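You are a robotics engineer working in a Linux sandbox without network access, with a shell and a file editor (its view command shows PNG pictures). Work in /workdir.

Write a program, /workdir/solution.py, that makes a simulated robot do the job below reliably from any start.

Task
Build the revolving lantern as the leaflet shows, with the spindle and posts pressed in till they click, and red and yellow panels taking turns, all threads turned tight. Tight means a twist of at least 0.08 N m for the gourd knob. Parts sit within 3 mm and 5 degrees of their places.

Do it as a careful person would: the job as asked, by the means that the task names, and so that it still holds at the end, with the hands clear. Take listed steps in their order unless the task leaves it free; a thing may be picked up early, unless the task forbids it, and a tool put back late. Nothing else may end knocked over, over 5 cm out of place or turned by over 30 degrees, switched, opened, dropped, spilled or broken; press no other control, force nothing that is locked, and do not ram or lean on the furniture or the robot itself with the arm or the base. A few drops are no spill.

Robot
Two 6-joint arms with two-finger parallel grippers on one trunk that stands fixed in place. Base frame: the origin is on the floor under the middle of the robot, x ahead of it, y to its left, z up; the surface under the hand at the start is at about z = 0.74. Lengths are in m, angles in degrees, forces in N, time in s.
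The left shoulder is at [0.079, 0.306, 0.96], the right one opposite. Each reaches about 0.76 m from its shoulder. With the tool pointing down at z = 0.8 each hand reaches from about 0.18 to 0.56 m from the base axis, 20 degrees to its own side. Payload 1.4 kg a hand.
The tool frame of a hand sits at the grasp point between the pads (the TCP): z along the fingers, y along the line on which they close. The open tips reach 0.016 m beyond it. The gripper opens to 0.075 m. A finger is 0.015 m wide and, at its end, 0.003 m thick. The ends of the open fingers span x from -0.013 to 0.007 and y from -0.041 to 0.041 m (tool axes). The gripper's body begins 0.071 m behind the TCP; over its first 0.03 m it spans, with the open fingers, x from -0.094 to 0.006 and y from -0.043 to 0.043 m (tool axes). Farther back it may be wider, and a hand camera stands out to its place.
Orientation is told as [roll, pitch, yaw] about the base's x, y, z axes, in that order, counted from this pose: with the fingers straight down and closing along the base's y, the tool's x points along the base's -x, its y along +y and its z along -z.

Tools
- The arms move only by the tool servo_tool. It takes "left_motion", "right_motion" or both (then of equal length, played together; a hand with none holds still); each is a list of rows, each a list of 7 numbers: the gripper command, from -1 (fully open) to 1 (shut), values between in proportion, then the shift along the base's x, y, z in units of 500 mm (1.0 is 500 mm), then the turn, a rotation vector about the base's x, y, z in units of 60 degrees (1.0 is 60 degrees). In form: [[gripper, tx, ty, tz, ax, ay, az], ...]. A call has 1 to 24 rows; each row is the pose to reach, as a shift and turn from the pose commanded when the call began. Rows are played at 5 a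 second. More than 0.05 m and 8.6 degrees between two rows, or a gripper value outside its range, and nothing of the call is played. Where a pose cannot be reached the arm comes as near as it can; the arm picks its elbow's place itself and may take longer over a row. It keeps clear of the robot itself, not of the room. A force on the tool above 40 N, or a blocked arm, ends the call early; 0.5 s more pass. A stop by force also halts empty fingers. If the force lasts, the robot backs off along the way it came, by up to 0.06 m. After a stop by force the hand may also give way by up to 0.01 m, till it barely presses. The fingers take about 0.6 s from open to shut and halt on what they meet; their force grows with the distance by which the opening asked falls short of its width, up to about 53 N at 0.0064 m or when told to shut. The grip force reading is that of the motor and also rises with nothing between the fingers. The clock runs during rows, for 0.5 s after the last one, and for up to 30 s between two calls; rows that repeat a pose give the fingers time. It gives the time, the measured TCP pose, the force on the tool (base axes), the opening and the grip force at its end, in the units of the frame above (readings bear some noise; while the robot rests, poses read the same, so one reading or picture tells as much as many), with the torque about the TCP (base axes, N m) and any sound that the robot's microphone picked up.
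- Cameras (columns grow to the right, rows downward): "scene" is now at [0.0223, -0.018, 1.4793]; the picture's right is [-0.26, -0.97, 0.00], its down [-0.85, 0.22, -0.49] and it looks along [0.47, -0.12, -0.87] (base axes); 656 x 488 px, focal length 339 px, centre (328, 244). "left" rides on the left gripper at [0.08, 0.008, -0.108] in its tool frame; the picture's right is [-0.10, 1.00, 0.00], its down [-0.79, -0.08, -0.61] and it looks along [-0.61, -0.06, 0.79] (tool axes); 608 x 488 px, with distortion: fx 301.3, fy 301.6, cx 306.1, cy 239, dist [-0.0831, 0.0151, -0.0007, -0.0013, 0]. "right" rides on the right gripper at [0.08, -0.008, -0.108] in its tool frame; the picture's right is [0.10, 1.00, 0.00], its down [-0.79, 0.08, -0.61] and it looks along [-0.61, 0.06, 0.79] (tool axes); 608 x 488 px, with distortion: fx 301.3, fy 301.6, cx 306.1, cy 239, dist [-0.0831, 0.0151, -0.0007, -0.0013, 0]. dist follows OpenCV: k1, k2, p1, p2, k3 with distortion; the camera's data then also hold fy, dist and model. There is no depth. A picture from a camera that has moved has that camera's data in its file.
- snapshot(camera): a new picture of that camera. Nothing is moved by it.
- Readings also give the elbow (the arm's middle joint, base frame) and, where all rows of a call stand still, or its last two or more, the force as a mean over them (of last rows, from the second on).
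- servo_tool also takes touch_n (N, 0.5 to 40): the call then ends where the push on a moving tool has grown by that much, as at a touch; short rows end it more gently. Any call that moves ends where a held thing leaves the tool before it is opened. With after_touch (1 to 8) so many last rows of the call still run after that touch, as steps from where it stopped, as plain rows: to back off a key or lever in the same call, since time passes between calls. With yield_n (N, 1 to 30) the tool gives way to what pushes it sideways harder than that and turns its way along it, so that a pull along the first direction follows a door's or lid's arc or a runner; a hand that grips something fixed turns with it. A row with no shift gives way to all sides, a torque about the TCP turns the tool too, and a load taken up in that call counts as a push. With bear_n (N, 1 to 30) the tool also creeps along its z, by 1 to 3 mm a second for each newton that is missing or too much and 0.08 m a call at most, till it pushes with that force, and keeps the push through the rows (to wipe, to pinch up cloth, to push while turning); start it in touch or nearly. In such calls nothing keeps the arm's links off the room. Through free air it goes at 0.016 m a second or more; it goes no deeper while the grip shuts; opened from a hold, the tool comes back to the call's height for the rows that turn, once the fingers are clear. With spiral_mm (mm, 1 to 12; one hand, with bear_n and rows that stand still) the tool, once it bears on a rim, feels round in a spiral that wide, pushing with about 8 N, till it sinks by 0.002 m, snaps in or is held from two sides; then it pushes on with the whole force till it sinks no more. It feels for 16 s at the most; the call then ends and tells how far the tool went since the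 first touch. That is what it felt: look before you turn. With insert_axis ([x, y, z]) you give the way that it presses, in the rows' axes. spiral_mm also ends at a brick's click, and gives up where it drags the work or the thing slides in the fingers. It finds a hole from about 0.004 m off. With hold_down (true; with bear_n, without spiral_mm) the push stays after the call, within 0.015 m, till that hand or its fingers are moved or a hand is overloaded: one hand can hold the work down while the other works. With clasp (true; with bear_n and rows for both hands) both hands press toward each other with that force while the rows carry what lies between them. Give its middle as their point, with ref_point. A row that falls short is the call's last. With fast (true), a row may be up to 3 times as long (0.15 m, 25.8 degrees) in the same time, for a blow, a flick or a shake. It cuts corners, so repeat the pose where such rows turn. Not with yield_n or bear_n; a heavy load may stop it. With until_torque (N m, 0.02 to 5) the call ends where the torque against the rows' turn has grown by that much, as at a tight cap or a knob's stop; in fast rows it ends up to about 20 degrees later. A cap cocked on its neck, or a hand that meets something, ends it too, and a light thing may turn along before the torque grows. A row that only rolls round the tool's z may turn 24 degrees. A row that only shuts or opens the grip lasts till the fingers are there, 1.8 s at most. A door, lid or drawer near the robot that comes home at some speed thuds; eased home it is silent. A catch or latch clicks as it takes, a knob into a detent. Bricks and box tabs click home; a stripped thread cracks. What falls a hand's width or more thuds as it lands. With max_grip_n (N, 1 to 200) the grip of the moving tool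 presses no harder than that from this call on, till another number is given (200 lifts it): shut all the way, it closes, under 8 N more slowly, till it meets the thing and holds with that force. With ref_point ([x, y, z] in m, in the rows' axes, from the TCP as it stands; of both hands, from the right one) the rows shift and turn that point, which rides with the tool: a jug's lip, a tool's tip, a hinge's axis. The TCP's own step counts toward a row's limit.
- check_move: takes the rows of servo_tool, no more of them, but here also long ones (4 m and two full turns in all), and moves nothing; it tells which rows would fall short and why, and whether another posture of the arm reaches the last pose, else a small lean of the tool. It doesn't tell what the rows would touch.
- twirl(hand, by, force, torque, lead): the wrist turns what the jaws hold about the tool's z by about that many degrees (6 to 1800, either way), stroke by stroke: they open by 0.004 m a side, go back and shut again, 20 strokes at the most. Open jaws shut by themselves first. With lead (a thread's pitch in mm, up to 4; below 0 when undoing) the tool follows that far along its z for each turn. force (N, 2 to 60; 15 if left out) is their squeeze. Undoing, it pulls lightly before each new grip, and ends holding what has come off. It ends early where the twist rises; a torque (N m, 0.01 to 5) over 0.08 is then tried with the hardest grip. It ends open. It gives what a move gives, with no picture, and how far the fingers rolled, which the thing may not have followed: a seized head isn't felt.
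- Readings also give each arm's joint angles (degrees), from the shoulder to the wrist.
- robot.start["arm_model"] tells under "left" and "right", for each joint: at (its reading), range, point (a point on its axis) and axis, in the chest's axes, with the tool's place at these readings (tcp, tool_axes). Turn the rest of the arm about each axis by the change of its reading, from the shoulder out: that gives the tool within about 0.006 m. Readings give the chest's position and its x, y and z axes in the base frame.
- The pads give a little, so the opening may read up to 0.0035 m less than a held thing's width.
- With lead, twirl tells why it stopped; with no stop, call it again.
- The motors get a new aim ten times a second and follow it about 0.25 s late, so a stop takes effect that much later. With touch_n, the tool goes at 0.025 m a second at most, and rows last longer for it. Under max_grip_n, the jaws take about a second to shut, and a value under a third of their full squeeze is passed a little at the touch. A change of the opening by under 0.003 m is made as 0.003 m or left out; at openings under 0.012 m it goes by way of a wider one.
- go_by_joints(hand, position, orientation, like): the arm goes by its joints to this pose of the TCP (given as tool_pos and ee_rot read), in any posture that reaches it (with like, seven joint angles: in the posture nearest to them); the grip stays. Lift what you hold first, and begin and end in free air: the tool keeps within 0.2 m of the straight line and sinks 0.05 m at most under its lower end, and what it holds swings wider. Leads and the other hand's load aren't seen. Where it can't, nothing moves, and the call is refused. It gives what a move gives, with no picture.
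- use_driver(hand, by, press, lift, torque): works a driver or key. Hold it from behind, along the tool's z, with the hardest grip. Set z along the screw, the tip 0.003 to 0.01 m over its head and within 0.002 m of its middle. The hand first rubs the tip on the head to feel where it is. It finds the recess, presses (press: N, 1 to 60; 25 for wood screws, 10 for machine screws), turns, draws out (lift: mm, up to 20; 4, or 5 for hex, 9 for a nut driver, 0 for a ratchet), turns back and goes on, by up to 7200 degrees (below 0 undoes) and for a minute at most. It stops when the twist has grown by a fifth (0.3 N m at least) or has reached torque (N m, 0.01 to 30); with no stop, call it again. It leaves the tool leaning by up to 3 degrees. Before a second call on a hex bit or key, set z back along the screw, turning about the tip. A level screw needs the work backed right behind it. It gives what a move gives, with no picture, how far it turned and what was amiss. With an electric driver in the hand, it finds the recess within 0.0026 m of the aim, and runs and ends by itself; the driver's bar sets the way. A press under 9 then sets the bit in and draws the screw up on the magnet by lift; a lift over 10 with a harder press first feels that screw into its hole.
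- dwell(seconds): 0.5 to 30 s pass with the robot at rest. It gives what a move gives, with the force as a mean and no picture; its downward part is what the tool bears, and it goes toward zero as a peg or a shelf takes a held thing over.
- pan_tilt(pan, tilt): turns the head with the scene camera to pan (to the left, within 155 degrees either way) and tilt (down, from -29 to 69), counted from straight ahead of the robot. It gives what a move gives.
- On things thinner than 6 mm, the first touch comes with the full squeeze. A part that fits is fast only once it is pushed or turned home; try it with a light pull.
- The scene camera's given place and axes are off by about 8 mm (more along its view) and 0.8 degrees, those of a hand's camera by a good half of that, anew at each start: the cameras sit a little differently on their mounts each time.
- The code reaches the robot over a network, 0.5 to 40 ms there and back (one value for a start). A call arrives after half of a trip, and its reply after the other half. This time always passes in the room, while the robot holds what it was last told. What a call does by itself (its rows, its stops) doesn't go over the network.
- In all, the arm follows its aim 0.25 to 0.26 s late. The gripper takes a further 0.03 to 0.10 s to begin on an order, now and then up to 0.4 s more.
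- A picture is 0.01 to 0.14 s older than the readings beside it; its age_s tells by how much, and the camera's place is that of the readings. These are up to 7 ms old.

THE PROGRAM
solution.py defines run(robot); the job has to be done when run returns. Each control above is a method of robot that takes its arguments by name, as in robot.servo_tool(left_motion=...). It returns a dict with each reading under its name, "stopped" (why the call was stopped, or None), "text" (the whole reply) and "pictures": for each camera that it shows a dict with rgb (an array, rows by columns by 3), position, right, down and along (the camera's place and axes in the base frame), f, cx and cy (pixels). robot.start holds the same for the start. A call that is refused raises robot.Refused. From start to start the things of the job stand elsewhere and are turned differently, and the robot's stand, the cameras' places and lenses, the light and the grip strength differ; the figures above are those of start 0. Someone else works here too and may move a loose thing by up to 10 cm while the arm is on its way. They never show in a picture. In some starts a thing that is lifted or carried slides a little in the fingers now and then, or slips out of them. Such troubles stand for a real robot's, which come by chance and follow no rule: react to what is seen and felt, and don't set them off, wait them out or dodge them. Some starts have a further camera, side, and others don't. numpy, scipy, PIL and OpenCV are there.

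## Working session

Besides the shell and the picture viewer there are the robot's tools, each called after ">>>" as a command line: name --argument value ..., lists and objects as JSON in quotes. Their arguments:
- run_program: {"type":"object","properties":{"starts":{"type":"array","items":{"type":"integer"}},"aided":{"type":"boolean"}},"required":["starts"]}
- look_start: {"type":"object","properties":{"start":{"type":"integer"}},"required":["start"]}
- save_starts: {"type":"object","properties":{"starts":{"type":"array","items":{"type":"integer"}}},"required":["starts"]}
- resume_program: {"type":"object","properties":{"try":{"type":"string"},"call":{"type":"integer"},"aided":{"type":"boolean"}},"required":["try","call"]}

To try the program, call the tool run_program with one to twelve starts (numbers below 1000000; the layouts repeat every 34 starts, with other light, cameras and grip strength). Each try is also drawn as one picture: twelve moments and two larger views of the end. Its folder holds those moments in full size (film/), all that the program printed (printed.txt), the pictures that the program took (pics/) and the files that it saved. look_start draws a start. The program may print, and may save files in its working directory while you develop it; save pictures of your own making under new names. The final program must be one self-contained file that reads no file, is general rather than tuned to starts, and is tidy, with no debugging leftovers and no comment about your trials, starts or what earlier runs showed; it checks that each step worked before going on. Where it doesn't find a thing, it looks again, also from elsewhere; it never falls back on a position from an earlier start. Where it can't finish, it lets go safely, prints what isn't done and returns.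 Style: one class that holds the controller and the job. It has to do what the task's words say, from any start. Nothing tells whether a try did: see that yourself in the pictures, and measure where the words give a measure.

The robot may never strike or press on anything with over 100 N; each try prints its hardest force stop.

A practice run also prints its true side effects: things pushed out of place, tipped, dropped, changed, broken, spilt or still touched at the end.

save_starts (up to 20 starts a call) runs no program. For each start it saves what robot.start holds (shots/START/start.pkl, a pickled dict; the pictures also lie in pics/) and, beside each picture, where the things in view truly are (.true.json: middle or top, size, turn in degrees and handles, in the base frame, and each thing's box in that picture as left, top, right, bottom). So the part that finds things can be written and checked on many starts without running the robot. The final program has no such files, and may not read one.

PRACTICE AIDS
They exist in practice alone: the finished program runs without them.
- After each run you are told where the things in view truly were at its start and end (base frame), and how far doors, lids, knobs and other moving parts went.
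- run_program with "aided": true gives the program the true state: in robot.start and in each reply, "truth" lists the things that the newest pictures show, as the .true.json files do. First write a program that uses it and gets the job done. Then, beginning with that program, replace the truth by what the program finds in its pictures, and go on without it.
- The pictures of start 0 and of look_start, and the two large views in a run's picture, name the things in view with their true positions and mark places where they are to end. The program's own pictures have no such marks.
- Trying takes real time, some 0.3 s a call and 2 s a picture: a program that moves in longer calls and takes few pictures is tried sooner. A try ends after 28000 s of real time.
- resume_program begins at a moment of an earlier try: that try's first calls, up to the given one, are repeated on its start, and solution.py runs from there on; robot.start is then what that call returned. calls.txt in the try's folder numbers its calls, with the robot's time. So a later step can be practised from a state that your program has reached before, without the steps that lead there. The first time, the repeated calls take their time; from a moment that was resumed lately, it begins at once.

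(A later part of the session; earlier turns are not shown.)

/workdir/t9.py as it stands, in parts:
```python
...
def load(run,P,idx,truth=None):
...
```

```bash
cd /workdir && sed -n 1,470p src/f_job.py
```

```text
# ---------------------------------------------------------------- the job

ALL_ROUND = np.arange(0, 360, 15)
LANTERN_SITE = np.array([0.32, -0.06, TABLE])
KNOB_HOME = 34.2 * MM
KNOB_THREAD = 1.0 * MM
KNOB_TWIST = 0.16
KNOB_HOLD = -8


def upright(yaws):
    return turn(z=np.asarray(yaws))


def lying(middle, height):
    """Resting poses of a thing on its side, from the heights (mm) of its middle and of its axis."""
    return upright(ALL_ROUND) @ shift(-middle * MM, 0, height * MM) @ turn(y=90)


# For each kind of thing: the region (x0, x1, y0, y1) and the resting poses it is looked for in.
WHOLE_TABLE = (0.15, 0.8, -0.8, 0.5)
SEARCH = {
    "base": ((0.2, 0.65, -0.4, 0.35), upright(range(-30, 30, 10))),
    "post rack": ((0.35, 0.65, -0.1, 0.6), upright([0])),
    "panel rack": ((0.35, 0.65, -0.65, 0.05), upright([0])),
    "crown": ((0.15, 0.7, -0.3, 0.6), upright(range(0, 60, 8))),
    "rotor": (WHOLE_TABLE, np.r_[upright([0]), lying(25, 52)[::2]]),
    "leaflet": ((0.45, 0.85, -0.45, 0.45), upright(range(-32, 33, 4))),
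    "ring": (WHOLE_TABLE, upright(range(0, 120, 20))),
    "knob": (WHOLE_TABLE, np.r_[lying(16, 14), upright([0])]),
    "spindle": (WHOLE_TABLE, lying(55, 5.9)),
    "post": (WHOLE_TABLE, lying(78, 9.1) @ turn(z=30)),
    "panel": (WHOLE_TABLE, lying(62, 1.5) @ turn(z=90)),
}


def grasps(height, yaws, pitches, width, opening, approach, lift=30, back=0, at=(0, 0), ranked=True):
    """Ways to take a part, coming down on it; if ranked, the first pitch is best. Lengths are in mm."""
    yaw, pitch = grid(yaws, pitches)
    back = np.resize(back, len(pitch))
    poses = tool_pose(np.r_[at, height] * MM, yaw, pitch) @ shift((-pitch / 6).clip(0, 4) * MM, 0, -back * MM)
    return Record(poses=poses, costs=ranked * abs(pitch - pitches[0]) / 10, width=width * MM,
                  opening=opening * MM, approach=approach * MM, lift=lift * MM)


GRASPS = {
    "base": grasps(36.5, ALL_ROUND, (0, -10, -20), 22, 50, 35, 10),
    "spindle": grasps(113, (-30, -15, 0, 15, 30), (-22, -15, -30, -38), 4.3, 21, 42),
    "ring": grasps(19, ALL_ROUND, (18, 22), 56, 75, 45),
    "rotor": grasps(70, ALL_ROUND, (-5, -15, -25, -35, 5), 16.4, 50, 36),
    "post": grasps(128, CORNERS, (-20, -10, -27, -34), 18, 30, 55),
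    "panel": grasps(113, (0, 180), (-25, -18, -12, -32, -40, -46, -52), 3, 22, 40, 35,
                    back=(0, 0, 0, 0, -5, -9, -12)),
    "crown": grasps(28, ALL_ROUND, (-10, 0, -20, -30), 29.2, 56, 45),
    "knob": grasps(23, ALL_ROUND, (KNOB_HOLD,), 28, 50, 34),
}
SLANTS = (-52, -55, 47, 50, 54)
FROM_THE_SIDE = (90, -90, 75, -75, 105, -105, 60, -60, 120, -120, 130, -130)

# Ways to take a part that lies on its side so that the same hold can set it upright.
RIGHTING = {
    "spindle": grasps(78, (0, 180), SLANTS, 11.8, 30, 40, back=17, ranked=False),
    "rotor": grasps(68, (0, 180), SLANTS, 16.4, 44, 40, ranked=False),
    "post": grasps(118, (-30, 150), SLANTS, 19.4, 40, 40, back=13, ranked=False),
    "knob": grasps(15, (0, 180), (-52, -54, 47, 49), 28, 48, 40, back=8, ranked=False),
}

# Ways to take a part that is badly placed, only to set it down again at a better spot.
FETCHING = {
    "spindle": [grasps(52, (0, 180), FROM_THE_SIDE, 11.8, 30, 40, back=14, ranked=False)],
    "ring": [grasps(20, ALL_ROUND, (0, -15, -25, -35), 56, 75, 45)]
    + [grasps(25, range(0, 360, 8), (-20, 0, -30, -38, -44), 8.6, 24, 40, back=9, at=candle)
       for candle in polygon(19, 3)],
    "post": [grasps(78, (-30, 150), FROM_THE_SIDE, 19.4, 40, 40, back=11, ranked=False)],
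    "knob": [grasps(15, (0, 180), FROM_THE_SIDE, 28, 48, 40, back=8, ranked=False)],
}


def fitting(height, clear, entry, yaws=ALL_ROUND, radius=0.0, clicks=False):
    """How a part goes on: its seats, and the heights (mm) over them where it is free and where it enters."""
    return Record(seats=shift(radius, 0, height * MM) @ upright(yaws), clear=clear * MM,
                  entry=entry * MM, clicks=clicks)


FITTINGS = {
    "spindle": fitting(18.3, 14.7, 14.7, clicks=True),
    "ring": fitting(18, 126, 15),
    "rotor": fitting(77.7, 66, 18),
    "post": fitting(18.5, 13.2, 13.2, CORNERS + 30, SOCKET_RADIUS, clicks=True),
    "panel": fitting(31.8, 134, 128, (90, -90), APOTHEM * MM),
    "crown": fitting(159.7, 15, 15, CORNERS),
    "knob": fitting(39.7, 4, 4),
}
RACK_FITTING = fitting(0, 19, 19)
IN_SEAT = doubt_of(2.0, 2.0)


def strain(joints):
    """A cost that grows toward the joints' limits, and is infinite close to them."""
    margin = joint_margin(joints)
    return np.where(margin > 3, ((18 - margin).clip(0) / 10) ** 2 + (joints[..., 5] / 100) ** 2, np.inf)


def crowding(room):
    """A cost that grows as the room round the hand shrinks, and is infinite when none is left."""
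    return np.where(room > 0.0015, ((0.016 - room).clip(0) / 0.008) ** 2, np.inf)


def screened(hulls, eyes, targets):
    """Whether a hull lies in the line of sight from each eye to its target."""
    return gaps_to(hulls, np.linspace(eyes, targets, 16, axis=-2)[..., :-2, :], 0, 0.003).min(-1) < 0.002


def parked(hand):
    return tool_pose((0.2, 0.53 * SIDE[hand], 1.0), 45 * SIDE[hand], -10)


def raised(pose, height):
    return shift(z=height) @ pose


def apart(pose, other):
    return np.linalg.norm(pose[..., :3, 3] - other[..., :3, 3], axis=-1)


def tally(things):
    """How many edge points of these things the last fit has found, and how many were in view."""
    return np.sum([(thing.count, thing.total) for thing in things], axis=0)


def agrees(things):
    """Whether the last fit has found these things, but for one at most that may have been moved."""
    whole = tally(things)
    rests = [whole - tally([thing for thing in things if rides_on(thing, root)])
             for root in things if root.parent is None and root.seen < 0.25]
    return whole[0] > 0.4 * whole[1] or any(count > 0.55 * total > 40 for count, total in rests)


def offset_from(seat, thing):
    return (placed(thing) - placed(seat))[:3, 3]


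def holding_at(arm, seat, height=0.0):
    """Where the arm's tool stands when its load is this high over a seat."""
    return raised(placed(seat), height) @ inverse(arm.grip.pose @ arm.load.pose)


def lose(thing, seats):
    """Gives up a thing's place; it may yet be found in one of these seats, if it was right over it."""
    thing.haunts = [seat for seat in seats
                    if seat.parent is not None and np.hypot(*offset_from(seat, thing)[:2]) < 0.01]
    hang(thing, None)
    thing.known = False


def turning_poses(arm, point):
    """The longest clockwise turn that the hand can make on the knob at a point; 2 degrees apart."""
    poses = tool_pose(point, np.arange(300, -300, -2.0), KNOB_HOLD)
    able = joint_margin(joints_for(arm, poses)) > 6
    if not able.any():
        raise RuntimeError(f"the {arm.name} hand can't turn the knob")
    runs = np.split(np.arange(len(poses)), np.flatnonzero(np.diff(able)) + 1)
    return poses[max(runs, key=lambda run: able[run].sum())]


class LanternBuilder:
    """Controls the two arms and does the job. A step that goes wrong raises RuntimeError."""

    def __init__(self, robot):
        self.robot = robot
        self.arms = {hand: make_arm(hand, robot.start) for hand in SIDE}
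        self.kit = make_kit()
        self.base = self.kit["base"]
        self.generator = np.random.default_rng(0)
        self.clicked = False
        self.redness = {f"panel {k + 1}": 0.0 for k in range(6)}
        self.pressed_in = set()
        self.note(robot.start)

    # ------------------------------------------------------------ moving

    def note(self, reply):
        """Takes over the readings of a reply."""
        self.reply = reply
        self.clicked |= any(word in str(reply.get("heard")) for word in ("snap", "click"))
        for hand, arm in self.arms.items():
            arm.width = reply[hand + "_gripper_width"]
            arm.tool.solids = finger_solids(arm.width)
            set_reading(arm, read_pose(reply, hand))
        return reply

    def servo(self, arm, commands, **options):
        """Plays these commanded poses as rows; returns whether all of them were played."""
        jaws = 1 - 2 * arm.opening / FULL_OPENING
        for first in range(0, len(commands), 24):
            steps = [step_between(arm.command, pose) for pose in commands[first:first + 24]]
            rows = [[jaws, *(offset / 0.5), *(rotation / 60)] for offset, rotation in steps]
            reply = self.note(self.robot.servo_tool(
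                **{arm.name + "_motion": np.array(rows).tolist()}, **options))
            stopped = reply["stopped"] or any("out of reach" in key for key in reply)
            if stopped:
                arm.command, arm.sag = arm.read, np.zeros((2, 3))
            else:
                arm.command = commands[first + len(rows) - 1]
            self.check_load(arm)
            if stopped:
                return False
        return True

    def check_load(self, arm):
        thing = arm.load
        if thing is not None and arm.width < 0.3 * arm.plan.ways.width:
            arm.load = None
            lose(thing, arm.plan.seats)
            raise RuntimeError(f"the {thing.name} has slipped out of the fingers")

    def move(self, arm, *poses, pace=1.0, rest=0, touching=False, **options):
        """Moves the tool in straight lines through true poses, then rests for some rows.

        Unless something may be touching, what the arm stays behind is taken as its sag.
        """
        commands = [arm.command]
        for pose in poses:
            commands += in_steps(np.array([commands[-1], stepped(reading_for(arm, pose), arm.sag)]), pace)
        done = self.servo(arm, commands[1:] + commands[-1:] * rest, **options)
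        if not touching:
            arm.sag += 0.8 * (step_between(arm.read, arm.command) - arm.sag)
        return done

    def free_route(self, arm, pose, opening):
        """Joint angles by which the arm gets to a pose, clear of everything known; or None."""
        goal, other, width = joints_for(arm, pose), self.other(arm), max(arm.width, opening)
        hulls = arm_hulls(other, other.joints)
        if joint_margin(goal) < 0 or gaps_to(hulls, *arm_balls(arm, goal, width, arm.load)).min() <= 0:
            return None
        return find_route(arm, goal, hulls + self.hulls(arm.tool), width)

    def try_travel(self, arm, pose, opening=0.0):
        """Takes the tool to a pose, opening empty fingers on the way; False if no way is free."""
        route = self.free_route(arm, pose, opening)
        if route is None:
            return False
        if opening and arm.load is None:
            arm.opening = opening
        commands = [arm.command]
        for start, end in zip(route, route[1:]):
            reads = links(arm.name, np.linspace(start, end, 24)[1:])[-1]
            commands += in_steps(np.array(commands[-1:] + [stepped(read, arm.sag) for read in reads]))
        if not self.servo(arm, commands[1:] + commands[-1:]):
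            raise RuntimeError(f"the {arm.name} hand was stopped on its way")
        arm.sag += 0.5 * (step_between(arm.read, arm.command) - arm.sag)
        return True

    def travel(self, arm, pose, opening=0.0):
        """Takes the tool to a pose; if the other arm is in the way, that one is parked first."""
        other = self.other(arm)
        if not (self.try_travel(arm, pose, opening)
                or self.try_travel(other, parked(other.name)) and self.try_travel(arm, pose, opening)):
            raise RuntimeError(f"the {arm.name} hand finds no free way")

    def settle(self, arm, pose, point=(0, 0, 0), tolerance=0.0005, tries=4):
        """Corrects the tool till a point that rides with it stands over its place."""
        for _ in range(tries):
            miss = carry(pose, point) - carry(arm.tool.pose, point)
            if np.hypot(*miss[:2]) < tolerance and abs(miss[2]) < 0.002:
                break
            self.move(arm, pose)

    def set_jaws(self, arm, opening, **options):
        arm.opening = opening
        self.servo(arm, [arm.command], **options)

    def park(self, arm):
        if apart(arm.tool.pose, parked(arm.name)) > 0.05:
            self.travel(arm, parked(arm.name))

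    def other(self, arm):
        return self.arms["left" if arm.name == "right" else "right"]

    def empty_hands(self, y):
        """The arms that hold nothing, the one nearer to this side first."""
        arms = [arm for arm in self.arms.values() if arm.load is None]
        return sorted(arms, key=lambda arm: -SIDE[arm.name] * y)

    def things(self):
        """The things whose places are known."""
        return [thing for thing in self.kit.values() if is_known(thing)]

    def family(self, root):
        return [root] + [thing for thing in self.kit.values()
                         if thing is not root and rides_on(thing, root)]

    def hulls(self, but=None):
        return hulls_of(thing for thing in self.things() if not rides_on(thing, but))

    # ------------------------------------------------------------ seeing

    def hand_view(self, arm):
        picture = self.robot.snapshot(camera=arm.name)["pictures"][arm.name]
        return make_view(picture, arm.eye, [each.tool for each in self.arms.values()] + self.things())

    def scene_view(self):
        picture = self.robot.snapshot(camera="scene")["pictures"]["scene"]
        eye = frame(camera_pose(picture), doubt=doubt_of([6, 6, 10], 0.6))
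        view = make_view(picture, eye, self.things())
        fit([(view, view.bodies)], [eye], search=True)
        return view

    def look(self, arm, *loose, watched=False):
        """Takes a picture with the hand's camera and corrects the arm, its load and the things.

        When watched, the other hand's picture of the same moment is fitted along with it.
        """
        arms = [arm, self.other(arm)] if watched else [arm]
        views = [self.hand_view(each) for each in arms]
        around = [thing for thing in self.things() if thing.kind not in ("trunk", "leaflet")
                  and not any(rides_on(thing, each.grip) for each in self.arms.values())]
        movable = [thing for thing in around if thing.parent is None or any(thing is it for it in loose)]
        free = [each.tool for each in arms] + movable
        priors = [item.pose.copy() for item in free]
        rough_fit(views[0], around, [arm.tool] + movable)
        if watched:
            rough_fit(views[1], around, [arms[1].tool])
        held, gripped, slid = [], [], []
        if arm.load is not None:
            held, gripped, slid = [arm.load], [arm.grip], [self.find_load(arm, views)]
        covariance = fit([(view, around + held) for view in views], free + gripped, priors + slid)
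        if agrees(around):
            for k, each in enumerate(arms):
                learn_faults(each, covariance[6 * k:6 * k + 6, 6 * k:6 * k + 6])
        else:
            for item, prior in zip(free + gripped, priors + slid):
                item.pose = prior
        return views[0]

    def find_load(self, arm, views):
        """Fits the load in the fingers, also as if it had slid; returns where it is expected there."""
        grip, sights = arm.grip, [(view, [arm.load]) for view in views[::-1]]
        before, doubt, fits = grip.pose, grip.doubt, []
        for merit, grip.doubt in ((1.12, doubt), (1.0, SLID_IN_GRIP)):
            grip.pose = before
            fit(sights, [grip], search=True, reaches=(4, 2.5, 2))
            fits.append((merit * (arm.load.count + 20) * arm.load.seen, grip.pose))
        slid = fits[1][0] > fits[0][0]
        grip.pose, grip.doubt = fits[int(slid)][1], doubt
        return grip.pose if slid else before

    def confirm(self, arm, thing, watched=False):
        """Looks, and makes sure that a thing, and all loose things in plain view, are where they were."""
        place = frame(thing.pose, thing.parent)
        view = self.look(arm, thing, watched=watched)
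        missing = thing.count < 0.25 * thing.total - 5
        for root in self.things():
            if root.parent is None and root.kind in GRASPS:
                (count, total), needed, pose = tally(self.family(root)), rides_on(thing, root), root.pose
                if count <= 0.5 * total if needed else count < 0.25 * total > 25:
                    moved = self.find(view, root, pose) and apart(pose, root.pose) > 0.004
                    if moved and (needed or root.seen > 0.5) or needed and not root.known:
                        raise RuntimeError(f"the {root.name} is not where it was")
                    root.pose, root.known = pose, True
        if missing and thing.parent is not None:
            lose(thing, [place])
            raise RuntimeError(f"the {thing.name} is not seen in its place")

    def viewpoint(self, arm, targets, hulls, distances, across=None):
        """A free tool pose from which the hand's camera sees these points, best across a heading."""
        uniform, count = self.generator.uniform, 3000
        poses = tool_pose((0, 0, 0), uniform(-180, 180, count), uniform(-45, 10, count))
        sights = np.c_[uniform(-0.55, -0.2, count), uniform(-0.35, 0.35, count), np.ones(count)]
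        sights = np.einsum("nij,nj->ni", poses[:, :3, :3], sights)
        sights /= np.linalg.norm(sights, axis=1, keepdims=True)
        distance = uniform(*distances, count)
        eyes = targets.mean(0) - distance[:, None] * sights
        poses[:, :3, 3] = eyes - poses[:, :3, :3] @ arm.eye.pose[:3, 3]
        joints = solve(arm.name, poses)
        costs = strain(joints) + 10 * distance + joint_distance(arm.joints, joints)
        costs[(outreach(joints) < 0.1) | (poses[:, 0, 3] < 0.13)] = np.inf
        if across is not None:
            costs += 4 * (sights @ turn(z=across)[:3, 0]) ** 2 + 4 * sights[:, 2] ** 2
        for best in np.argsort(costs)[:1200].reshape(2, -1):
            joints = joints_for(arm, poses[best])
            seen = carry(inverse(poses[best] @ arm.eye.pose), targets)
            unseen = (abs(seen[..., 1]) > 0.68 * seen[..., 2]) | screened(hulls, eyes[best, None], targets)
            totals = (costs[best] + strain(joints) + 8 * unseen.mean(1)
                      + crowding(clearance(arm, joints, hulls, FULL_OPENING) - 0.024))
            if np.isfinite(totals.min()):
                return poses[best[totals.argmin()]]
        return None

    def inspect(self, targets, *loose, arm=None):
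        """Looks at these points from a distance; returns the view, or None if no hand can."""
        for arm in [arm] if arm else self.empty_hands(targets[:, 1].mean()):
            self.park(self.other(arm))
            spot = self.viewpoint(arm, targets, self.hulls(), (0.26, 0.45))
            if spot is not None and self.try_travel(arm, spot, FULL_OPENING):
                return self.look(arm, *loose)
        return None

    def watch(self, arm, poses, target):
        """Brings the other hand, if it can, to see from the side what this one does at the last pose."""
        watcher, hulls = self.other(arm), self.hulls()
        for pose in [arm.tool.pose, *poses]:
            for rise in (0, 0.08):
                hulls += arm_hulls(arm, joints_for(arm, raised(pose, rise)))
        for _ in range(3):
            spot = self.viewpoint(watcher, target[None], hulls, (0.24, 0.5), heading(poses[-1]))
            if spot is not None and self.try_travel(watcher, spot, FULL_OPENING):
                return True
        self.park(watcher)
        return False

    def find(self, view, thing, near=None):
        """Looks for a thing in this view, all over the table or near a pose; returns whether it is found."""
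        (region, rests), bodies = SEARCH[thing.kind], self.family(thing)
        before = thing.pose
        if thing is self.base:
            rests = turn(z=heading(before)) @ rests
        if thing.kind == "panel rack" and not any(self.redness.values()):
            view = red_as_yellow(view)
        if near is not None:
            region = np.repeat(near[:2, 3], 2) + (-0.13, 0.13, -0.13, 0.13)
        guesses = locate(view, bodies, region, rests, 0.008 if thing.kind == "leaflet" else 0.004)
        others = [body for body in view.bodies if not rides_on(body, thing)]
        view.bodies[:], fits = others + bodies, []
        for score, pose in guesses[:6]:
            if score >= 0.7 * guesses[0][0]:
                thing.pose, thing.doubt = pose, on_table(pose, 5, 5)
                fit([(view, bodies)], [thing], search=True, reaches=(4, 3, 2))
                fits.append((thing.seen * thing.count * np.sqrt(score), thing.seen, score, thing.pose))
        _, thing.seen, score, thing.pose = max(fits, key=lambda entry: entry[0])
        thing.doubt = on_table(thing.pose)
        thing.known = score > 0.2 and (thing.seen > 0.3 or thing.kind == "leaflet")
        if not thing.known:
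            thing.pose, view.bodies[:] = before, others
        return thing.known

    def sort_panels(self, view):
        """Adds what a view shows of the panels' colours; the three reddest count as red."""
        for name in self.redness:
            self.redness[name] += redness(view, self.kit[name])
        for rank, name in enumerate(sorted(self.redness, key=self.redness.get)):
            self.kit[name].solids[1].colour = "yellow" if rank < 3 else "red"

    def calibrate(self, arm):
        """Finds where the hand's camera truly sits, from how it sees the fingers before two backgrounds."""
        self.park(arm)
        views = [make_view(reply["pictures"][arm.name], arm.eye, [arm.tool])
                 for reply in (self.robot.start, self.robot.snapshot(camera=arm.name))]
        sights, fits = [(fingers_only(view), [arm.tool]) for view in views], []
        for depth in (-16, -8, 0, 8, 16):
            arm.eye.pose = arm.mount @ shift(z=depth * MM)
            fit(sights, [arm.eye], search=True)
            fit(sights, [arm.eye], [arm.mount])
            fits.append((arm.tool.seen, arm.eye.pose))
        seen, arm.eye.pose = max(fits, key=lambda entry: entry[0])
        if seen < 0.4:
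            raise RuntimeError(f"the {arm.name} camera does not make out its fingers")

    def survey(self):
        """Finds the things on the table from the head, and ties each arm's readings to them."""
        for arm in self.arms.values():
            self.calibrate(arm)
        view = self.scene_view()
        for name in ("base", "post rack", "panel rack", "crown", "rotor", "leaflet", "ring", "knob"):
            self.find(view, self.kit[name])
        self.sort_panels(view)
        bodies = [thing for thing in self.things() if thing.kind != "trunk"]
        roots = [thing for thing in bodies if thing.parent is None]
```

```bash
cd /workdir && sed -n 471,930p src/f_job.py
```

```text
        for thing in roots:
            thing.doubt = 25 * thing.doubt
        fit([(view, bodies)], [view.eye] + roots, reaches=(3, 2, 2))
        for thing in roots:
            thing.doubt = thing.doubt / 25
        for name in ("base", "post rack", "panel rack"):
            self.seek(self.kit[name])
        for arm in self.arms.values():
            view = self.inspect(self.base.pose[None, :3, 3], arm=arm)
            if view is not None:
                self.sort_panels(view)

    def seek(self, thing):
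        """Makes sure that a thing's place is known: from the head, else from the hands."""
        thing = lineage(thing)[-1]
        if is_known(thing):
            return
        for seat in thing.haunts:
            thing.parent, thing.pose, thing.doubt = seat.parent, seat.pose, IN_SEAT
            middle = carry(placed(thing), thing.skin.mean(0))
            if self.inspect(middle[None], thing) is not None and thing.seen > 0.4:
                return
            lose(thing, [])
        for arm in self.arms.values():
            self.park(arm)
        view = self.scene_view()
        if not self.find(view, thing):
            self.scan(thing, view)

    def scan(self, thing, overview):
        """Searches the table patch by patch, first where the thing was and where the head can't see."""
        cells = np.column_stack(grid(np.arange(0.2, 0.7, 0.02), np.arange(-0.7, 0.5, 0.02), TABLE + 0.01))
        x, y, _ = carry(inverse(self.kit["leaflet"].pose), cells).T
        cells = cells[((x < -0.02) | (abs(y) > 0.21) | (not is_known(self.kit["leaflet"])))
                      & (gaps_to(self.hulls(), cells, 0) > 0.015)]
        odds = np.where(in_sight(overview, cells), 0.03, 1) * np.where(cells[:, 1] < 0, 1, 0.2)
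        odds += 3 * (np.linalg.norm(cells - thing.pose[:3, 3], axis=1) < 0.08)
        close = np.linalg.norm(cells - cells[:, None], axis=2) < 0.065
        for _ in range(14):
            patch = close[(close @ odds).argmax()]
            targets = cells[patch & (odds > 0.3 * odds[patch].max())]
            view = self.inspect(targets)
            odds[patch] *= 0.5
            if view is not None:
                if self.find(view, thing, shift(*targets.mean(0))):
                    return
                odds[in_sight(view, cells) & (abs(cells - targets.mean(0)) < 0.12).all(1)] *= 0.2
        raise RuntimeError(f"the {thing.name} is nowhere to be seen")

    # ------------------------------------------------------------ planning

    def reach_costs(self, arm, poses, holds, ways, height, hulls):
        """What it costs the arm to come down from a height, for each pose of a thing and each hold."""
        tools = (poses[:, None] @ holds).reshape(-1, 4, 4)
        able = np.flatnonzero(joint_margin(solve(arm.name, tools)) > -3)
        costs = np.full(len(tools), np.inf)
        if len(able):
            joints = np.array([joints_for(arm, raised(tools[able], rise)) for rise in (0, height / 3, height)])
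            strains = strain(joints).max(0)
            able, joints = able[np.isfinite(strains)], joints[:, np.isfinite(strains)]
            costs[able] = strains[np.isfinite(strains)]
        if len(able):
            room = np.min([clearance(arm, row, hulls, ways.opening) for row in joints], 0)
            eyes = (tools[able] @ arm.eye.pose)[:, :3, 3]
            costs[able] += crowding(room) + screened(hulls, eyes, poses[able // len(holds), :3, 3] + 0.02 * UP)
        return costs.reshape(len(poses), -1)

    def plans(self, thing, starts, goals, hover, ways, goal_costs=0.0):
        """For each start, the best hand, grasp and goal for taking a thing to one of the goals."""
        hulls, best = self.hulls(thing), [Record(cost=np.inf)] * len(starts)
        hover = max(hover, ways.approach)
        for arm in self.empty_hands(0):
            picks = ways.costs + self.reach_costs(arm, starts, ways.poses, ways, ways.approach, hulls)
            usable = np.flatnonzero(np.isfinite(picks).any(0))
            if not len(usable):
                continue
            places = self.reach_costs(arm, goals, ways.poses[usable], ways, hover, hulls).T + goal_costs
            for start, totals in enumerate(picks[:, usable] + places.min(1)):
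                k = totals.argmin()
                if totals[k] < best[start].cost:
                    best[start] = Record(cost=totals[k], arm=arm, ways=ways, grasp=ways.poses[usable[k]],
                                         goal=places[k].argmin())
        return best

    def plan(self, thing, goals, hover, ways, goal_costs=0.0):
        return self.plans(thing, placed(thing)[None], goals, hover, ways, goal_costs)[0]

    def free_spots(self, thing, rests):
        """Resting poses for a small thing at a few roomy spots in the easy reach of the nearer hand."""
        side = 1 if placed(thing)[1, 3] > 0.05 else -1
        x, y = grid(np.arange(0.24, 0.42, 0.02), np.arange(0.12, 0.46, 0.02) if side > 0
                    else np.arange(-0.66, -0.2, 0.02))
        room = gaps_to(self.hulls(thing), np.c_[x, y, 0 * x + 0.78], 0, 0.12)
        merits = (np.minimum(room, np.hypot(x - LANTERN_SITE[0], y - LANTERN_SITE[1]) - 0.13)
                  - 0.3 * abs(np.hypot(x - 0.06, y - 0.3 * side) - 0.3))
        spots = []
        for _ in range(3):
            k = merits.argmax()
            spots.append(shift(x[k], y[k], TABLE) @ rests)
            merits[np.hypot(x - x[k], y - y[k]) < 0.05] = -np.inf
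        return np.concatenate(spots)

    def prepare(self, thing, goals, hover, goal_costs=0.0):
        """Plans a thing's way to one of the goals; one that lies badly is first fetched nearer."""
        ways = (GRASPS if lean(placed(thing)) < 45 else RIGHTING).get(thing.kind)
        if ways is None:
            raise RuntimeError(f"the fingers can't take the {thing.name} as it lies")
        plan = self.plan(thing, goals, hover, ways, goal_costs)
        if plan.cost > 9 and thing.parent is None and thing.kind in FETCHING:
            x, y, _ = carry(thing.pose, thing.skin.mean(0))
            spots = self.free_spots(thing, upright(ALL_ROUND[::2]) @ shift(-x, -y, -TABLE) @ thing.pose)
            onward = np.array([each.cost for each in self.plans(thing, spots, goals, hover, ways, goal_costs)])
            detour = min((self.plan(thing, spots, 0.03, others, onward) for others in FETCHING[thing.kind]),
                         key=lambda each: each.cost)
            if np.isfinite(detour.cost) and onward[detour.goal] < plan.cost - 2:
                self.relocate(thing, detour, spots[detour.goal])
                plan = self.plan(thing, goals, hover, ways, goal_costs)
        if not np.isfinite(plan.cost):
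            raise RuntimeError(f"no hand can bring the {thing.name} to its place")
        return plan

    # ------------------------------------------------------------ taking and placing

    def take(self, thing, plan):
        """Takes hold of a thing and lifts it clear of what it stood in."""
        arm, ways = plan.arm, plan.ways
        self.travel(arm, raised(placed(thing) @ plan.grasp, ways.approach), ways.opening)
        self.confirm(arm, thing)
        goal = placed(thing) @ plan.grasp
        self.settle(arm, raised(goal, ways.approach - 0.006), tolerance=0.0015, tries=2)
        self.move(arm, raised(goal, 0.003), pace=0.5)
        self.confirm(arm, thing)
        self.settle(arm, placed(thing) @ plan.grasp, tolerance=0.001, tries=3)
        self.set_jaws(arm, 0.0)
        if not 0.3 * ways.width < arm.width < ways.width + 0.004:
            self.withdraw(arm, ways.opening, ways.approach)
            raise RuntimeError(f"the fingers have missed the {thing.name}")
        lift = FITTINGS[thing.kind].clear + 0.012 if thing.parent is self.base else ways.lift
        plan.seats = [frame(thing.pose, thing.parent)]
        arm.grip.pose, arm.load, arm.plan = np.eye(4), thing, plan
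        arm.grip.doubt = ROUND_IN_GRIP if thing.kind == "knob" else IN_GRIP
        hang(thing, arm.grip)
        offset = to_twist(thing.pose @ plan.grasp) * (1, 0, 1, 0, 1, 0)
        thing.pose = from_twist(offset) @ inverse(plan.grasp)
        self.move(arm, raised(arm.tool.pose, lift), pace=0.4, rest=1)

    def withdraw(self, arm, opening, rise):
        self.set_jaws(arm, opening)
        self.move(arm, raised(arm.tool.pose, rise), pace=0.7)

    def let_go(self, arm, seat, rise=0.0):
        """Leaves the load in a seat, and looks whether it stays there."""
        thing, ways = arm.load, arm.plan.ways
        thing.parent, thing.pose, thing.known, arm.load = seat.parent, seat.pose, True, None
        thing.doubt = on_table(seat.pose) if seat.parent is None else IN_SEAT
        self.withdraw(arm, ways.opening, max(ways.approach, rise))
        self.confirm(arm, thing, watched=seat.parent is not None)

    def set_down(self, arm, pose, rest=None):
        """Lowers the load at a pose till the table bears it; from there it may tip into a resting pose."""
        spot = frame(pose)
        self.travel(arm, holding_at(arm, spot, arm.plan.ways.lift))
        self.move(arm, holding_at(arm, spot, 0.002), pace=0.3, rest=1, touching=True)
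        for depth in np.arange(0.002, 0.03, 0.004):
            before = self.height(arm, spot)
            self.move(arm, holding_at(arm, spot, -depth), touching=True)
            if self.height(arm, spot) > before - 0.0015:
                break
        self.move(arm, holding_at(arm, spot, self.height(arm, spot)), touching=True)
        self.let_go(arm, frame(shift(*offset_from(spot, arm.load)[:2]) @ (pose if rest is None else rest)))

    def relocate(self, thing, plan, pose, rest=None):
        self.park(self.other(plan.arm))
        self.take(thing, plan)
        self.set_down(plan.arm, pose, rest)

    def put_back(self, arm):
        """Returns the load to where it was taken from."""
        seat = arm.plan.seats[0]
        if seat.parent is None:
            self.set_down(arm, seat.pose)
        else:
            way = FITTINGS[arm.load.kind] if seat.parent is self.base else RACK_FITTING
            self.enter(arm, seat, way)
            self.lower(arm, seat)
            self.let_go(arm, seat)

    def fetch(self, thing, parent, poses, hover):
        """Takes a part, unless it is in hand; returns the arm and the seat that it reaches best."""
        goals = placed(parent) @ poses
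        for arm in self.arms.values():
            if arm.load is thing:
                hold = inverse(arm.grip.pose @ thing.pose)[None]
                costs = self.reach_costs(arm, goals, hold, arm.plan.ways, hover, self.hulls(thing))
                if np.isfinite(costs.min()):
                    return arm, frame(poses[costs.argmin()], parent)
            if arm.load is not None:
                self.put_back(arm)
        plan = self.prepare(thing, goals, hover)
        self.take(thing, plan)
        return plan.arm, frame(poses[plan.goal], parent)

    def enter(self, arm, seat, way, poses=()):
        """Brings the load over its seat, with the other hand watching, and finds the way in."""
        thing = arm.load
        arm.plan.seats[1:] = [seat]
        poses = [*poses, holding_at(arm, seat, way.clear), holding_at(arm, seat)]
        mouth = raised(placed(seat), way.entry)[:3, 3]
        watching = self.watch(arm, poses, mouth)
        self.travel(arm, holding_at(arm, seat, way.clear + 0.018))
        if not watching:
            self.watch(arm, poses, mouth)
        self.confirm(arm, lineage(seat)[-1], watched=True)
        if way.clear > way.entry + 0.002:
            self.settle(arm, holding_at(arm, seat, way.clear + 0.008), tolerance=0.0015, tries=2)
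        for aside in ((0, 0), (0, 0), (1.2, 0), (-0.6, 1), (-0.6, -1)):
            aim = frame(shift(*np.multiply(aside, MM)) @ seat.pose, seat.parent)
            self.move(arm, holding_at(arm, aim, way.entry + 0.008), pace=0.5)
            self.look(arm, seat.parent, watched=True)
            self.settle(arm, holding_at(arm, aim, way.entry + 0.004), (arm.grip.pose @ thing.pose)[:3, 3])
            self.move(arm, holding_at(arm, aim, max(way.entry - 0.009, -0.003)), pace=0.08, touching=True)
            if self.height(arm, seat) < max(way.entry - 0.0045, 0.0018):
                return
        raise RuntimeError(f"the {thing.name} does not go in")

    def height(self, arm, seat):
        return offset_from(seat, arm.load)[2]

    def lower(self, arm, seat):
        """Lowers the load, which has entered, till it rests in its seat."""
        self.move(arm, holding_at(arm, seat, -0.004), pace=0.35, rest=1, touching=True)
        if abs(self.height(arm, seat)) > 0.0022:
            self.look(arm, watched=True)
            self.move(arm, holding_at(arm, seat, -0.008), pace=0.2, rest=1, touching=True)
            if self.height(arm, seat) > 0.003:
                raise RuntimeError(f"the {arm.load.name} does not go home")
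            self.move(arm, holding_at(arm, seat, -0.001), touching=True)

    def press(self, arm, seat):
        """Pushes the load, which has entered, harder and harder till it clicks in."""
        self.clicked = False
        self.move(arm, holding_at(arm, seat, -0.004), pace=0.35, rest=1, touching=True)
        aim = reading_for(arm, holding_at(arm, seat))
        for force in range(12, 50, 4):
            aim[2, 3] = arm.read[2, 3]
            command = stepped(pushing(arm.name, aim, -force * UP), arm.sag)
            if self.clicked or not self.servo(arm, in_steps(np.array([arm.command, command]), 0.3)):
                break
        if self.clicked:
            self.pressed_in.add(arm.load.name)
        self.move(arm, holding_at(arm, seat, self.height(arm, seat).clip(0)), pace=0.6, touching=True)
        if not self.clicked:
            raise RuntimeError(f"the {arm.load.name} does not click in")

    # ------------------------------------------------------------ the leaflet's steps

    def place_base(self):
        """Sets the base down where the hands reach all of its sides well."""
        base = self.base
        for arm in self.arms.values():
            if arm.load is base:
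                self.put_back(arm)
        self.seek(base)
        x, y, yaw = grid(np.arange(0.3, 0.46, 0.01), np.arange(-0.2, 0.11, 0.01),
                         heading(base.pose) + np.arange(-30, 31, 6))
        sites = np.r_[[base.pose], shift(x, y, TABLE) @ turn(z=yaw)]
        x, y = sites[:, :2, 3].T
        costs = (((np.hypot(x - 0.06, y + 0.3) - 0.35).clip(0) / 0.02) ** 2 + ((0.3 - x).clip(0) / 0.015) ** 2
                 + ((np.hypot(x - 0.06, y - 0.3) - 0.44).clip(0) / 0.03) ** 2
                 + (wrap(heading(sites) - np.arctan2(y + 0.3, x - 0.06) / DEG, 60) / 15) ** 2
                 + crowding(gaps_to(self.hulls(base), sites[:, :3, 3] + 0.02 * UP, 0.118))
                 + 5 * apart(sites, base.pose))
        if costs[0] > costs.min() + 1.5:
            best = np.argsort(costs)[:6]
            plan = self.prepare(base, sites[best], 0.01, costs[best])
            self.relocate(base, plan, sites[best[plan.goal]])

    def mount(self, name, angle=0):
        """Puts a part on the lantern, at an angle round its axis."""
        thing = self.kit[name]
        way = FITTINGS[thing.kind]
        poses = turn(z=angle) @ way.seats

        def sits():
            return thing.parent is self.base and (
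                name in self.pressed_in if way.clicks else apart(poses[0], thing.pose) < 0.003)

        if name == "spindle" and thing.parent is self.kit["post rack"]:
            self.place_base()
        self.seek(self.base)
        self.seek(thing)
        if not sits():
            arm, seat = self.fetch(thing, self.base, poses, way.clear + 0.018)
            self.enter(arm, seat, way)
            (self.press if way.clicks else self.lower)(arm, seat)
            self.let_go(arm, seat, way.clear + 0.01 if name == "ring" else 0)
            if not sits():
                lose(thing, [seat])
                raise RuntimeError(f"the {name} does not seem to sit right")
        thing.pose = poses[abs(wrap(heading(poses) - heading(thing.pose))).argmin()]

    def deal_panels(self):
        """The panels, the red ones first, each with the side of the lantern that suits it best."""
        names, way = sorted(self.redness, key=self.redness.get, reverse=True), FITTINGS["panel"]
        costs = np.array([[self.plan(self.kit[name], self.base.pose @ turn(z=angle) @ way.seats,
                                     way.clear + 0.018, GRASPS["panel"]).cost for angle in CORNERS + 30]
                          for name in names]).clip(max=100)
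        deals = [red + yellow for first in (0, 1) for red in permutations(range(first, 6, 2))
                 for yellow in permutations(range(1 - first, 6, 2))]
        best = min(deals, key=lambda sides: (costs[range(6), sides] ** 2).sum())
        return zip(names, CORNERS[list(best)] + 30)

    def stand_knob(self):
        """Sets the knob up on the table, so that it can be taken from above."""
        knob = self.kit["knob"]
        for arm in self.arms.values():
            if arm.load is knob:
                self.put_back(arm)
        self.seek(knob)
        if knob.parent is not None:
            return
        view = self.inspect(knob.pose[None, :3, 3])
        if view is not None and not self.find(view, knob, knob.pose):
            raise RuntimeError("the knob is not where it was")
        if lean(knob.pose) > 45:
            tilt, yaw = grid((-10, 10), ALL_ROUND)
            goals = self.free_spots(knob, shift(z=0.002) @ upright(yaw) @ turn(y=tilt))
            plan = self.prepare(knob, goals, 0.03)
            self.relocate(knob, plan, goals[plan.goal], shift(*goals[plan.goal][:2, 3], TABLE))
            if lean(knob.pose) > 45:
                raise RuntimeError("the knob has fallen over")

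    def clear_site(self):
        """Takes the knob away from where the lantern will stand in the way of the hands."""
        knob = self.kit["knob"]
        if is_known(knob) and np.linalg.norm(placed(knob)[:3, 3] - LANTERN_SITE) < 0.25:
            self.stand_knob()

    def start_knob(self):
        """Sets the knob on the crown's stud; it is left in the fingers, ready to be turned."""
        knob, crown, way = self.kit["knob"], self.kit["crown"], FITTINGS["knob"]
        if not any(arm.load is knob for arm in self.arms.values()):
            self.stand_knob()
        if knob.parent is not crown:
            arm, seat = self.fetch(knob, crown, way.seats, way.clear + 0.018)
            poses = turning_poses(arm, holding_at(arm, seat)[:3, 3])
            seat.pose = seat.pose @ turn(z=heading(poses[0]) - heading(holding_at(arm, seat)))
            self.enter(arm, seat, way, poses[::-25])
            knob.parent, knob.pose, arm.load = crown, seat.pose, None

    def screw_knob(self):
        """Turns the knob on, stroke by stroke with a light grip, till it is tight on the crown."""
        knob, crown = self.kit["knob"], self.kit["crown"]
        self.seek(self.base)
        if knob.parent is not crown:
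            self.start_knob()
        arm = min(self.arms.values(), key=lambda arm: apart(arm.tool.pose, placed(knob)))
        drags = []
        for count in range(1, 25):
            poses = turning_poses(arm, carry(placed(knob), (0, 0, 0.023)))
            if apart(poses[0], arm.tool.pose) > 0.01:
                self.travel(arm, raised(poses[0], 0.034), 0.046)
                self.confirm(arm, self.base, watched=True)
                self.move(arm, poses[0], pace=0.4)
                continue
            self.set_jaws(arm, 0.0, max_grip_n=10)
            free = self.move(arm, *raised(poses[::-8][::-1], -0.002), pace=2.2, touching=True,
                             fast=True, until_torque=0.12)
            if free:
                drags.append(self.reply[arm.name + "_moment"][2])
            tight = not free and self.tighten(arm, np.median(drags + [0.05]))
            self.set_jaws(arm, 0.046)
            reached = np.linalg.norm(poses - arm.tool.pose, axis=(1, 2)).argmin()
            knob.pose = raised(knob.pose, -KNOB_THREAD * reached / 180)
            if tight:
                self.move(arm, raised(arm.tool.pose, 0.03), pace=0.6)
            else:
                self.move(arm, *poses[:reached + 1:12][::-1], pace=3.15, rest=1, fast=True)
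            if tight or count % 3 == 1:
                knob.doubt = doubt_of([0.3, 0.3, 2.0], 0.1)
                self.confirm(arm, knob, watched=True)
                knob.pose = shift(z=knob.pose[2, 3])
            if tight:
                if knob.pose[2, 3] > KNOB_HOME + 0.0025:
                    raise RuntimeError("the knob binds above its seat")
                return
        raise RuntimeError("the knob does not come tight")

    def tighten(self, arm, drag):
        """Twists the knob on with a firm grip; returns whether it takes the twist beyond the drag."""
        self.set_jaws(arm, 0.0, max_grip_n=40)
        start, twists = raised(arm.command, -0.004), [0.0]
        for angle in range(1, 20):
            if not self.servo(arm, [stepped(start, (0 * UP, -angle * UP))]):
                break
            twists.append(self.reply[arm.name + "_moment"][2] - drag)
            if np.mean(twists[-2:]) > KNOB_TWIST:
                arm.command = raised(arm.command, 0.004)
                return True
        return False

    # ------------------------------------------------------------ the whole job

    def back_off(self):
        """Lifts the hands, with what they hold, straight out of whatever they are near."""
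        for arm in self.arms.values():
            if arm.load is None and arm.opening == 0:
                self.set_jaws(arm, max(arm.width + 0.018, 0.02))
            for _ in range(5):
                if clearance(arm, arm.joints, self.hulls(arm.tool), arm.width, arm.load) > 0.012:
                    break
                self.move(arm, raised(arm.tool.pose, 0.035), pace=0.5)

    def attempt(self, step, *arguments, tries=6):
        """Does a step, starting it afresh when something goes wrong; returns whether it is done."""
        for count in range(tries):
            try:
                if count:
                    self.back_off()
                step(*arguments)
                return True
            except (RuntimeError, self.robot.Refused) as trouble:
                print(f"Trouble: {trouble}.")
        return False

    def clear_hands(self):
        """Puts back what is still held and takes the hands away from the work."""
        for arm in self.arms.values():
            if arm.load is not None and not self.attempt(self.put_back, arm, tries=2) and arm.load is not None:
                self.attempt(self.lay_down, arm, tries=2)
        for arm in self.arms.values():
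            self.attempt(self.park, arm, tries=3)

    def lay_down(self, arm):
        """Leaves the load on a free spot of the table."""
        self.set_down(arm, self.free_spots(arm.load, upright([heading(placed(arm.load))]))[0])

    def steps(self):
        """The job in the leaflet's order: what each step is to achieve, and how it is done."""
        yield "the parts are found", self.survey
        self.attempt(self.clear_site, tries=2)
        for name in ("spindle", "ring", "rotor"):
            yield f"the {name} is fitted", self.mount, name
        for k, angle in enumerate(sorted(CORNERS, key=lambda angle: (self.base.pose @ turn(z=angle))[1, 0])):
            yield f"post {k + 1} is pressed in", self.mount, f"post {k + 1}", angle
        for name, angle in self.deal_panels():
            yield f"all {self.kit[name].solids[1].colour} panels are fitted", self.mount, name, angle
        yield "the crown is fitted", self.mount, "crown"
        yield "the knob is screwed tight", self.screw_knob

    def build(self):
        for aim, *step in self.steps():
            if not self.attempt(*step):
                self.attempt(self.back_off, tries=2)
                self.clear_hands()
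                print(f"Not done: the job has stopped before {aim}; the later steps are left, too.")
                return
        self.clear_hands()
        print("The lantern is built.")
```

```bash
cd /workdir && cat src/d_parts.py
```

```text
# ---------------------------------------------------------------- the parts, in mm

CORNERS = np.arange(0, 360, 60)
SOCKET_RADIUS = 90 * MM
APOTHEM = 77.9


def base_solids():
    solids = [solid("maroon", polygon(115, 6), 1, 17.7)]
    for angle in CORNERS:
        solids.append(solid("gold", polygon(13.8, 6, 30), 17.7, 31.7,
                            place=turn(z=angle) @ shift(SOCKET_RADIUS)))
        solids.append(solid("maroon", rectangle(APOTHEM - 5.6, APOTHEM + 5.7, -35, 35), 17.7, 30.6,
                            place=turn(z=angle + 30)))
    return solids + lathe("gold", [(17.7, 10.9), (31.5, 10.9), (33, 9.4)])


def spindle_solids():
    return (lathe("wood", [(0, 4.5), (2, 5.9), (90, 5.9), (93, 2.9)], 12)
            + lathe("steel", [(93, 2.15), (122, 2.15), (125, 0.6)], 8))


def ring_solids():
    solids = lathe("steel", [(0, 28), (14, 28)], 32)
    for angle in (0, 120, 240):
        solids += lathe("red", [(14, 4.3), (31, 4.3)], 10, turn(z=angle) @ shift(19 * MM))
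    return solids


def rotor_solids():
    return lathe("drum", [(0, 52), (49.3, 52)], 48) + lathe("wood", [(49.3, 8.2), (77, 8.2)], 14)


def post_solids():
    solids = lathe("wood", [(0, 5), (2, 6.6), (12.4, 6.6), (141.2, 6)], 6)
    for angle in (0, 60, 120):
        fin = rectangle(-9.7, 9.7, -1.4, 1.4)
        solids.append(solid("wood", fin, 12.4, 138.2, place=turn(z=angle)))
        solids.append(solid("wood", fin, 138.2, 141.2, fin * (1, 0.15), turn(z=angle)))
    return solids + lathe("wood", [(141.2, 3.8), (149, 3.8), (156, 1)], 10)


def panel_solids():
    return [solid("wood", rectangle(-39, 39, 0, 124), -1.5, 1.5, place=turn(x=90)),
            solid("yellow", rectangle(-31.2, 31.2, 7.8, 116.2), -1.55, 1.55, place=turn(x=90))]


def crown_solids():
    solids = lathe("maroon", [(0, 14.6), (31.5, 14.6), (33, 13.1)]) + lathe("steel", [(33, 3), (43, 3)], 8)
    for angle in CORNERS:
        solids += lathe("gold", [(0, 11.6), (9.2, 11.6)], 16, turn(z=angle) @ shift(SOCKET_RADIUS))
        solids.append(solid("maroon", rectangle(APOTHEM - 5.9, APOTHEM + 5.9, -36, 36), 0, 8.8,
                            place=turn(z=angle + 30)))
        solids.append(solid("maroon", rectangle(10, 82, -3.8, 3.8), 0, 8, place=turn(z=angle)))
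    return solids


def knob_solids():
    return lathe("gold", [(0, 11.2), (5, 14), (20.3, 13.8), (25.2, 5.7), (31.8, 9), (38.3, 6.4),
                          (43.6, 0.8)])


def leaflet_solids():
    return [solid("paper", rectangle(0, 3, -211.6, 211.6), 0, 303, place=turn(y=30))]


def hull(half_x, half_y, z0, z1, radius=0.0, place=np.eye(4)):
    """A box with rounded upright edges that the arms keep clear of."""
    return Record(pose=place @ shift(z=(z0 + z1) / 2 * MM), radius=radius * MM,
                  half=np.array([half_x, half_y, (z1 - z0) / 2]) * MM)


KINDS = {
    "base": (base_solids, [hull(0, 0, 0, 17.7, 112), hull(0, 0, 0, 33, 11)]
             + [hull(8, 52, 0, 31.7, 4, turn(z=angle + 30) @ shift(APOTHEM * MM)) for angle in CORNERS]),
    "spindle": (spindle_solids, [hull(0, 0, 0, 93, 6), hull(0, 0, 93, 125, 2.2)]),
    "ring": (ring_solids, [hull(0, 0, 0, 14, 28), hull(0, 0, 14, 33, 23.5)]),
    "rotor": (rotor_solids, [hull(0, 0, 0, 50, 52), hull(0, 0, 50, 77, 8.2)]),
    "post": (post_solids, [hull(0, 0, 0, 141, 10), hull(0, 0, 141, 156, 4)]),
    "panel": (panel_solids, [hull(39, 1.5, 0, 124)]),
    "crown": (crown_solids, [hull(0, 0, 0, 9, 102), hull(0, 0, 0, 43, 14.6)]
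              + [hull(11, 3, 0, 28, 0, turn(z=angle) @ shift(0.11)) for angle in CORNERS]),
    "knob": (knob_solids, [hull(0, 0, 0, 22, 14), hull(0, 0, 22, 43.6, 9)]),
    "post rack": (lambda: [solid("rack", rectangle(-18.2, 18.2, -140, 140), 0, 19.1)],
                  [hull(18.2, 140, 0, 19.1), hull(9, 158, 0, 6)]),
    "panel rack": (lambda: [solid("rack", rectangle(-30, 30, -125, 125), 0, 27)],
                   [hull(30, 125, 0, 27), hull(9, 143, 0, 6)]),
    "trunk": (lambda: [solid("finger", rectangle(40, 162, -435, 435), 800, 862, traced=False)],
              [hull(160, 435, 795, 865), hull(0, 0, 865, 1500, 45)]
              + [hull(0, 0, 865, 1070, 68, shift(0.06, 0.3 * side)) for side in (1, -1)]),
    "leaflet": (leaflet_solids, [hull(5, 214, 0, 306, 0, turn(y=30))]),
}

IN_RACK = {"spindle": doubt_of([0.4, 0.4, 0.05], [1.0, 1.0, 0.1]),
           "post": doubt_of([0.4, 0.4, 0.05], [0.6, 0.6, 3.0]),
           "panel": doubt_of([0.7, 0.7, 0.05], [1.8, 0.05, 1.0])}


def on_table(pose, place=2.5, angle=1.5):
    """The doubt of a thing that rests on the table in this pose, from millimetres and degrees."""
    axes = block_diag(pose[:3, :3], pose[:3, :3])
    return axes.T @ doubt_of([place, place, 0.05], [0.02, 0.02, angle]) @ axes


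def make_thing(kind, pose=np.eye(4), parent=None, doubt=None):
    """A frame with the solids that cameras see and the hulls that arms avoid."""
    build, hulls = KINDS[kind]
    thing = frame(pose.copy(), parent, build(), doubt)
    thing.kind, thing.hulls = kind, hulls
    ends = np.concatenate([part.corners[part.edges] for part in thing.solids])
    points = np.linspace(ends[:, 0], ends[:, 1], 14).reshape(-1, 3)
    thing.skin = points[np.unique(np.round(points / 0.012), axis=0, return_index=True)[1]]
    return thing


def make_kit():
    """All things of the job, with the spindle, posts and panels in their racks."""
    kit = {kind: make_thing(kind) for kind in
           ("base", "crown", "rotor", "post rack", "panel rack", "leaflet", "ring", "knob", "trunk")}
    kit["spindle"] = make_thing("spindle", shift(0, -0.12, 0.004), kit["post rack"], IN_RACK["spindle"])
    for k in range(6):
        kit[f"post {k + 1}"] = make_thing("post", shift(0, 0.04 * k - 0.08, 0.006),
                                          kit["post rack"], IN_RACK["post"])
        kit[f"panel {k + 1}"] = make_thing("panel", shift(0, 0.105 - 0.042 * k, 0.008),
                                           kit["panel rack"], IN_RACK["panel"])
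    for name, thing in kit.items():
        thing.name, thing.known, thing.haunts = name, name == "trunk", []
    return kit


def is_known(thing):
    """Whether a thing's place is known; one in a hand always is."""
    return getattr(lineage(thing)[-1], "known", True)
```

```bash
cd /workdir && cat > t41.py <<'EOF'
import pickle,numpy as np
out=pickle.load(open('runs/026_start0/out.pkl','rb'))
print(len(out))
seen={}
for h,P,r in out:
    key=tuple(sorted(r.keys()))
    if key not in seen:
        seen[key]=1
        print(h,P[:3,3].round(3),r)
        print()
print(len(seen))
EOF
python3 t41.py | cut -c1-900 | head -40
```

```text
400
left [ 0.24  -0.023  0.816] {'stopped': None, 'text': 'every row is in reach', 'every row is in reach': '', 'truth': [{'name': 'lantern base', 'centre': [0.41, -0.15, 0.756], 'size': [0.232, 0.201, 0.033], 'yaw': -90.0, 'tilt': 0, 'foot_top_z': [0.74, 0.773]}, {'name': 'candle ring', 'centre': [0.417, -0.639, 0.756], 'size': [0.056, 0.056, 0.032], 'yaw': -79.0, 'tilt': 0, 'foot_top_z': [0.74, 0.772]}, {'name': 'paper rotor', 'centre': [0.289, -0.392, 0.778], 'size': [0.104, 0.104, 0.077], 'yaw': -13.0, 'tilt': 0, 'foot_top_z': [0.74, 0.817]}, {'name': 'red lantern panel', 'centre': [0.51, -0.322, 0.81], 'size': [0.078, 0.003, 0.124], 'yaw': 0.0, 'tilt': 2, 'foot_top_z': [0.748, 0.872]}, {'name': 'yellow lantern panel', 'centre': [0.51, -0.406, 0.81], 'size': [0.078, 0.003, 0.124], 'yaw': 0.0, 'tilt': 2, 'foot_top_z': [0.748, 0.872]}, {'name': 'red lantern panel', 'centre': [0.51, -0.36, 

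left [ 0.225 -0.106  0.771] {'stopped': None, 'text': "left hand would fall short: row 6 (row 6: the arm would meet the robot's body; short by 0.042 m and 0.0 degrees; no clear posture reaches the last pose from here; it does with the tool turned by [-1.0, 14.0, -4.0] degrees about the base axes)", 'left hand would fall short': "row 6 (row 6: the arm would meet the robot's body; short by 0.042 m and 0.0 degrees; no clear posture reaches the last pose from here; it does with the tool turned by [-1.0, 14.0, -4.0] degrees about the base axes)", 'truth': [{'name': 'lantern base', 'centre': [0.41, -0.15, 0.756], 'size': [0.232, 0.201, 0.033], 'yaw': -90.0, 'tilt': 0, 'foot_top_z': [0.74, 0.773]}, {'name': 'candle ring', 'centre': [0.417, -0.639, 0.756], 'size': [0.056, 0.056, 0.032], 'yaw': -79.0, 'tilt': 0, 'foot_top_z': [0.74, 0.772]}, {'name': 'paper rotor', 'centre': [0.289, -0.392, 0.778

right [ 0.243 -0.178  0.812] {'stopped': None, 'text': "right hand would fall short: row 6 (row 6: the arm would meet the robot's body; short by 0.024 m and 0.0 degrees; no clear posture reaches the last pose from here; it does with the tool turned by [5.0, 14.0, -3.0] degrees about the base axes)", 'right hand would fall short': "row 6 (row 6: the arm would meet the robot's body; short by 0.024 m and 0.0 degrees; no clear posture reaches the last pose from here; it does with the tool turned by [5.0, 14.0, -3.0] degrees about the base axes)", 'truth': [{'name': 'lantern base', 'centre': [0.41, -0.15, 0.756], 'size': [0.232, 0.201, 0.033], 'yaw': -90.0, 'tilt': 0, 'foot_top_z': [0.74, 0.773]}, {'name': 'candle ring', 'centre': [0.417, -0.639, 0.756], 'size': [0.056, 0.056, 0.032], 'yaw': -79.0, 'tilt': 0, 'foot_top_z': [0.74, 0.772]}, {'name': 'paper rotor', 'centre': [0.289, -0.392, 0.77

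3
```

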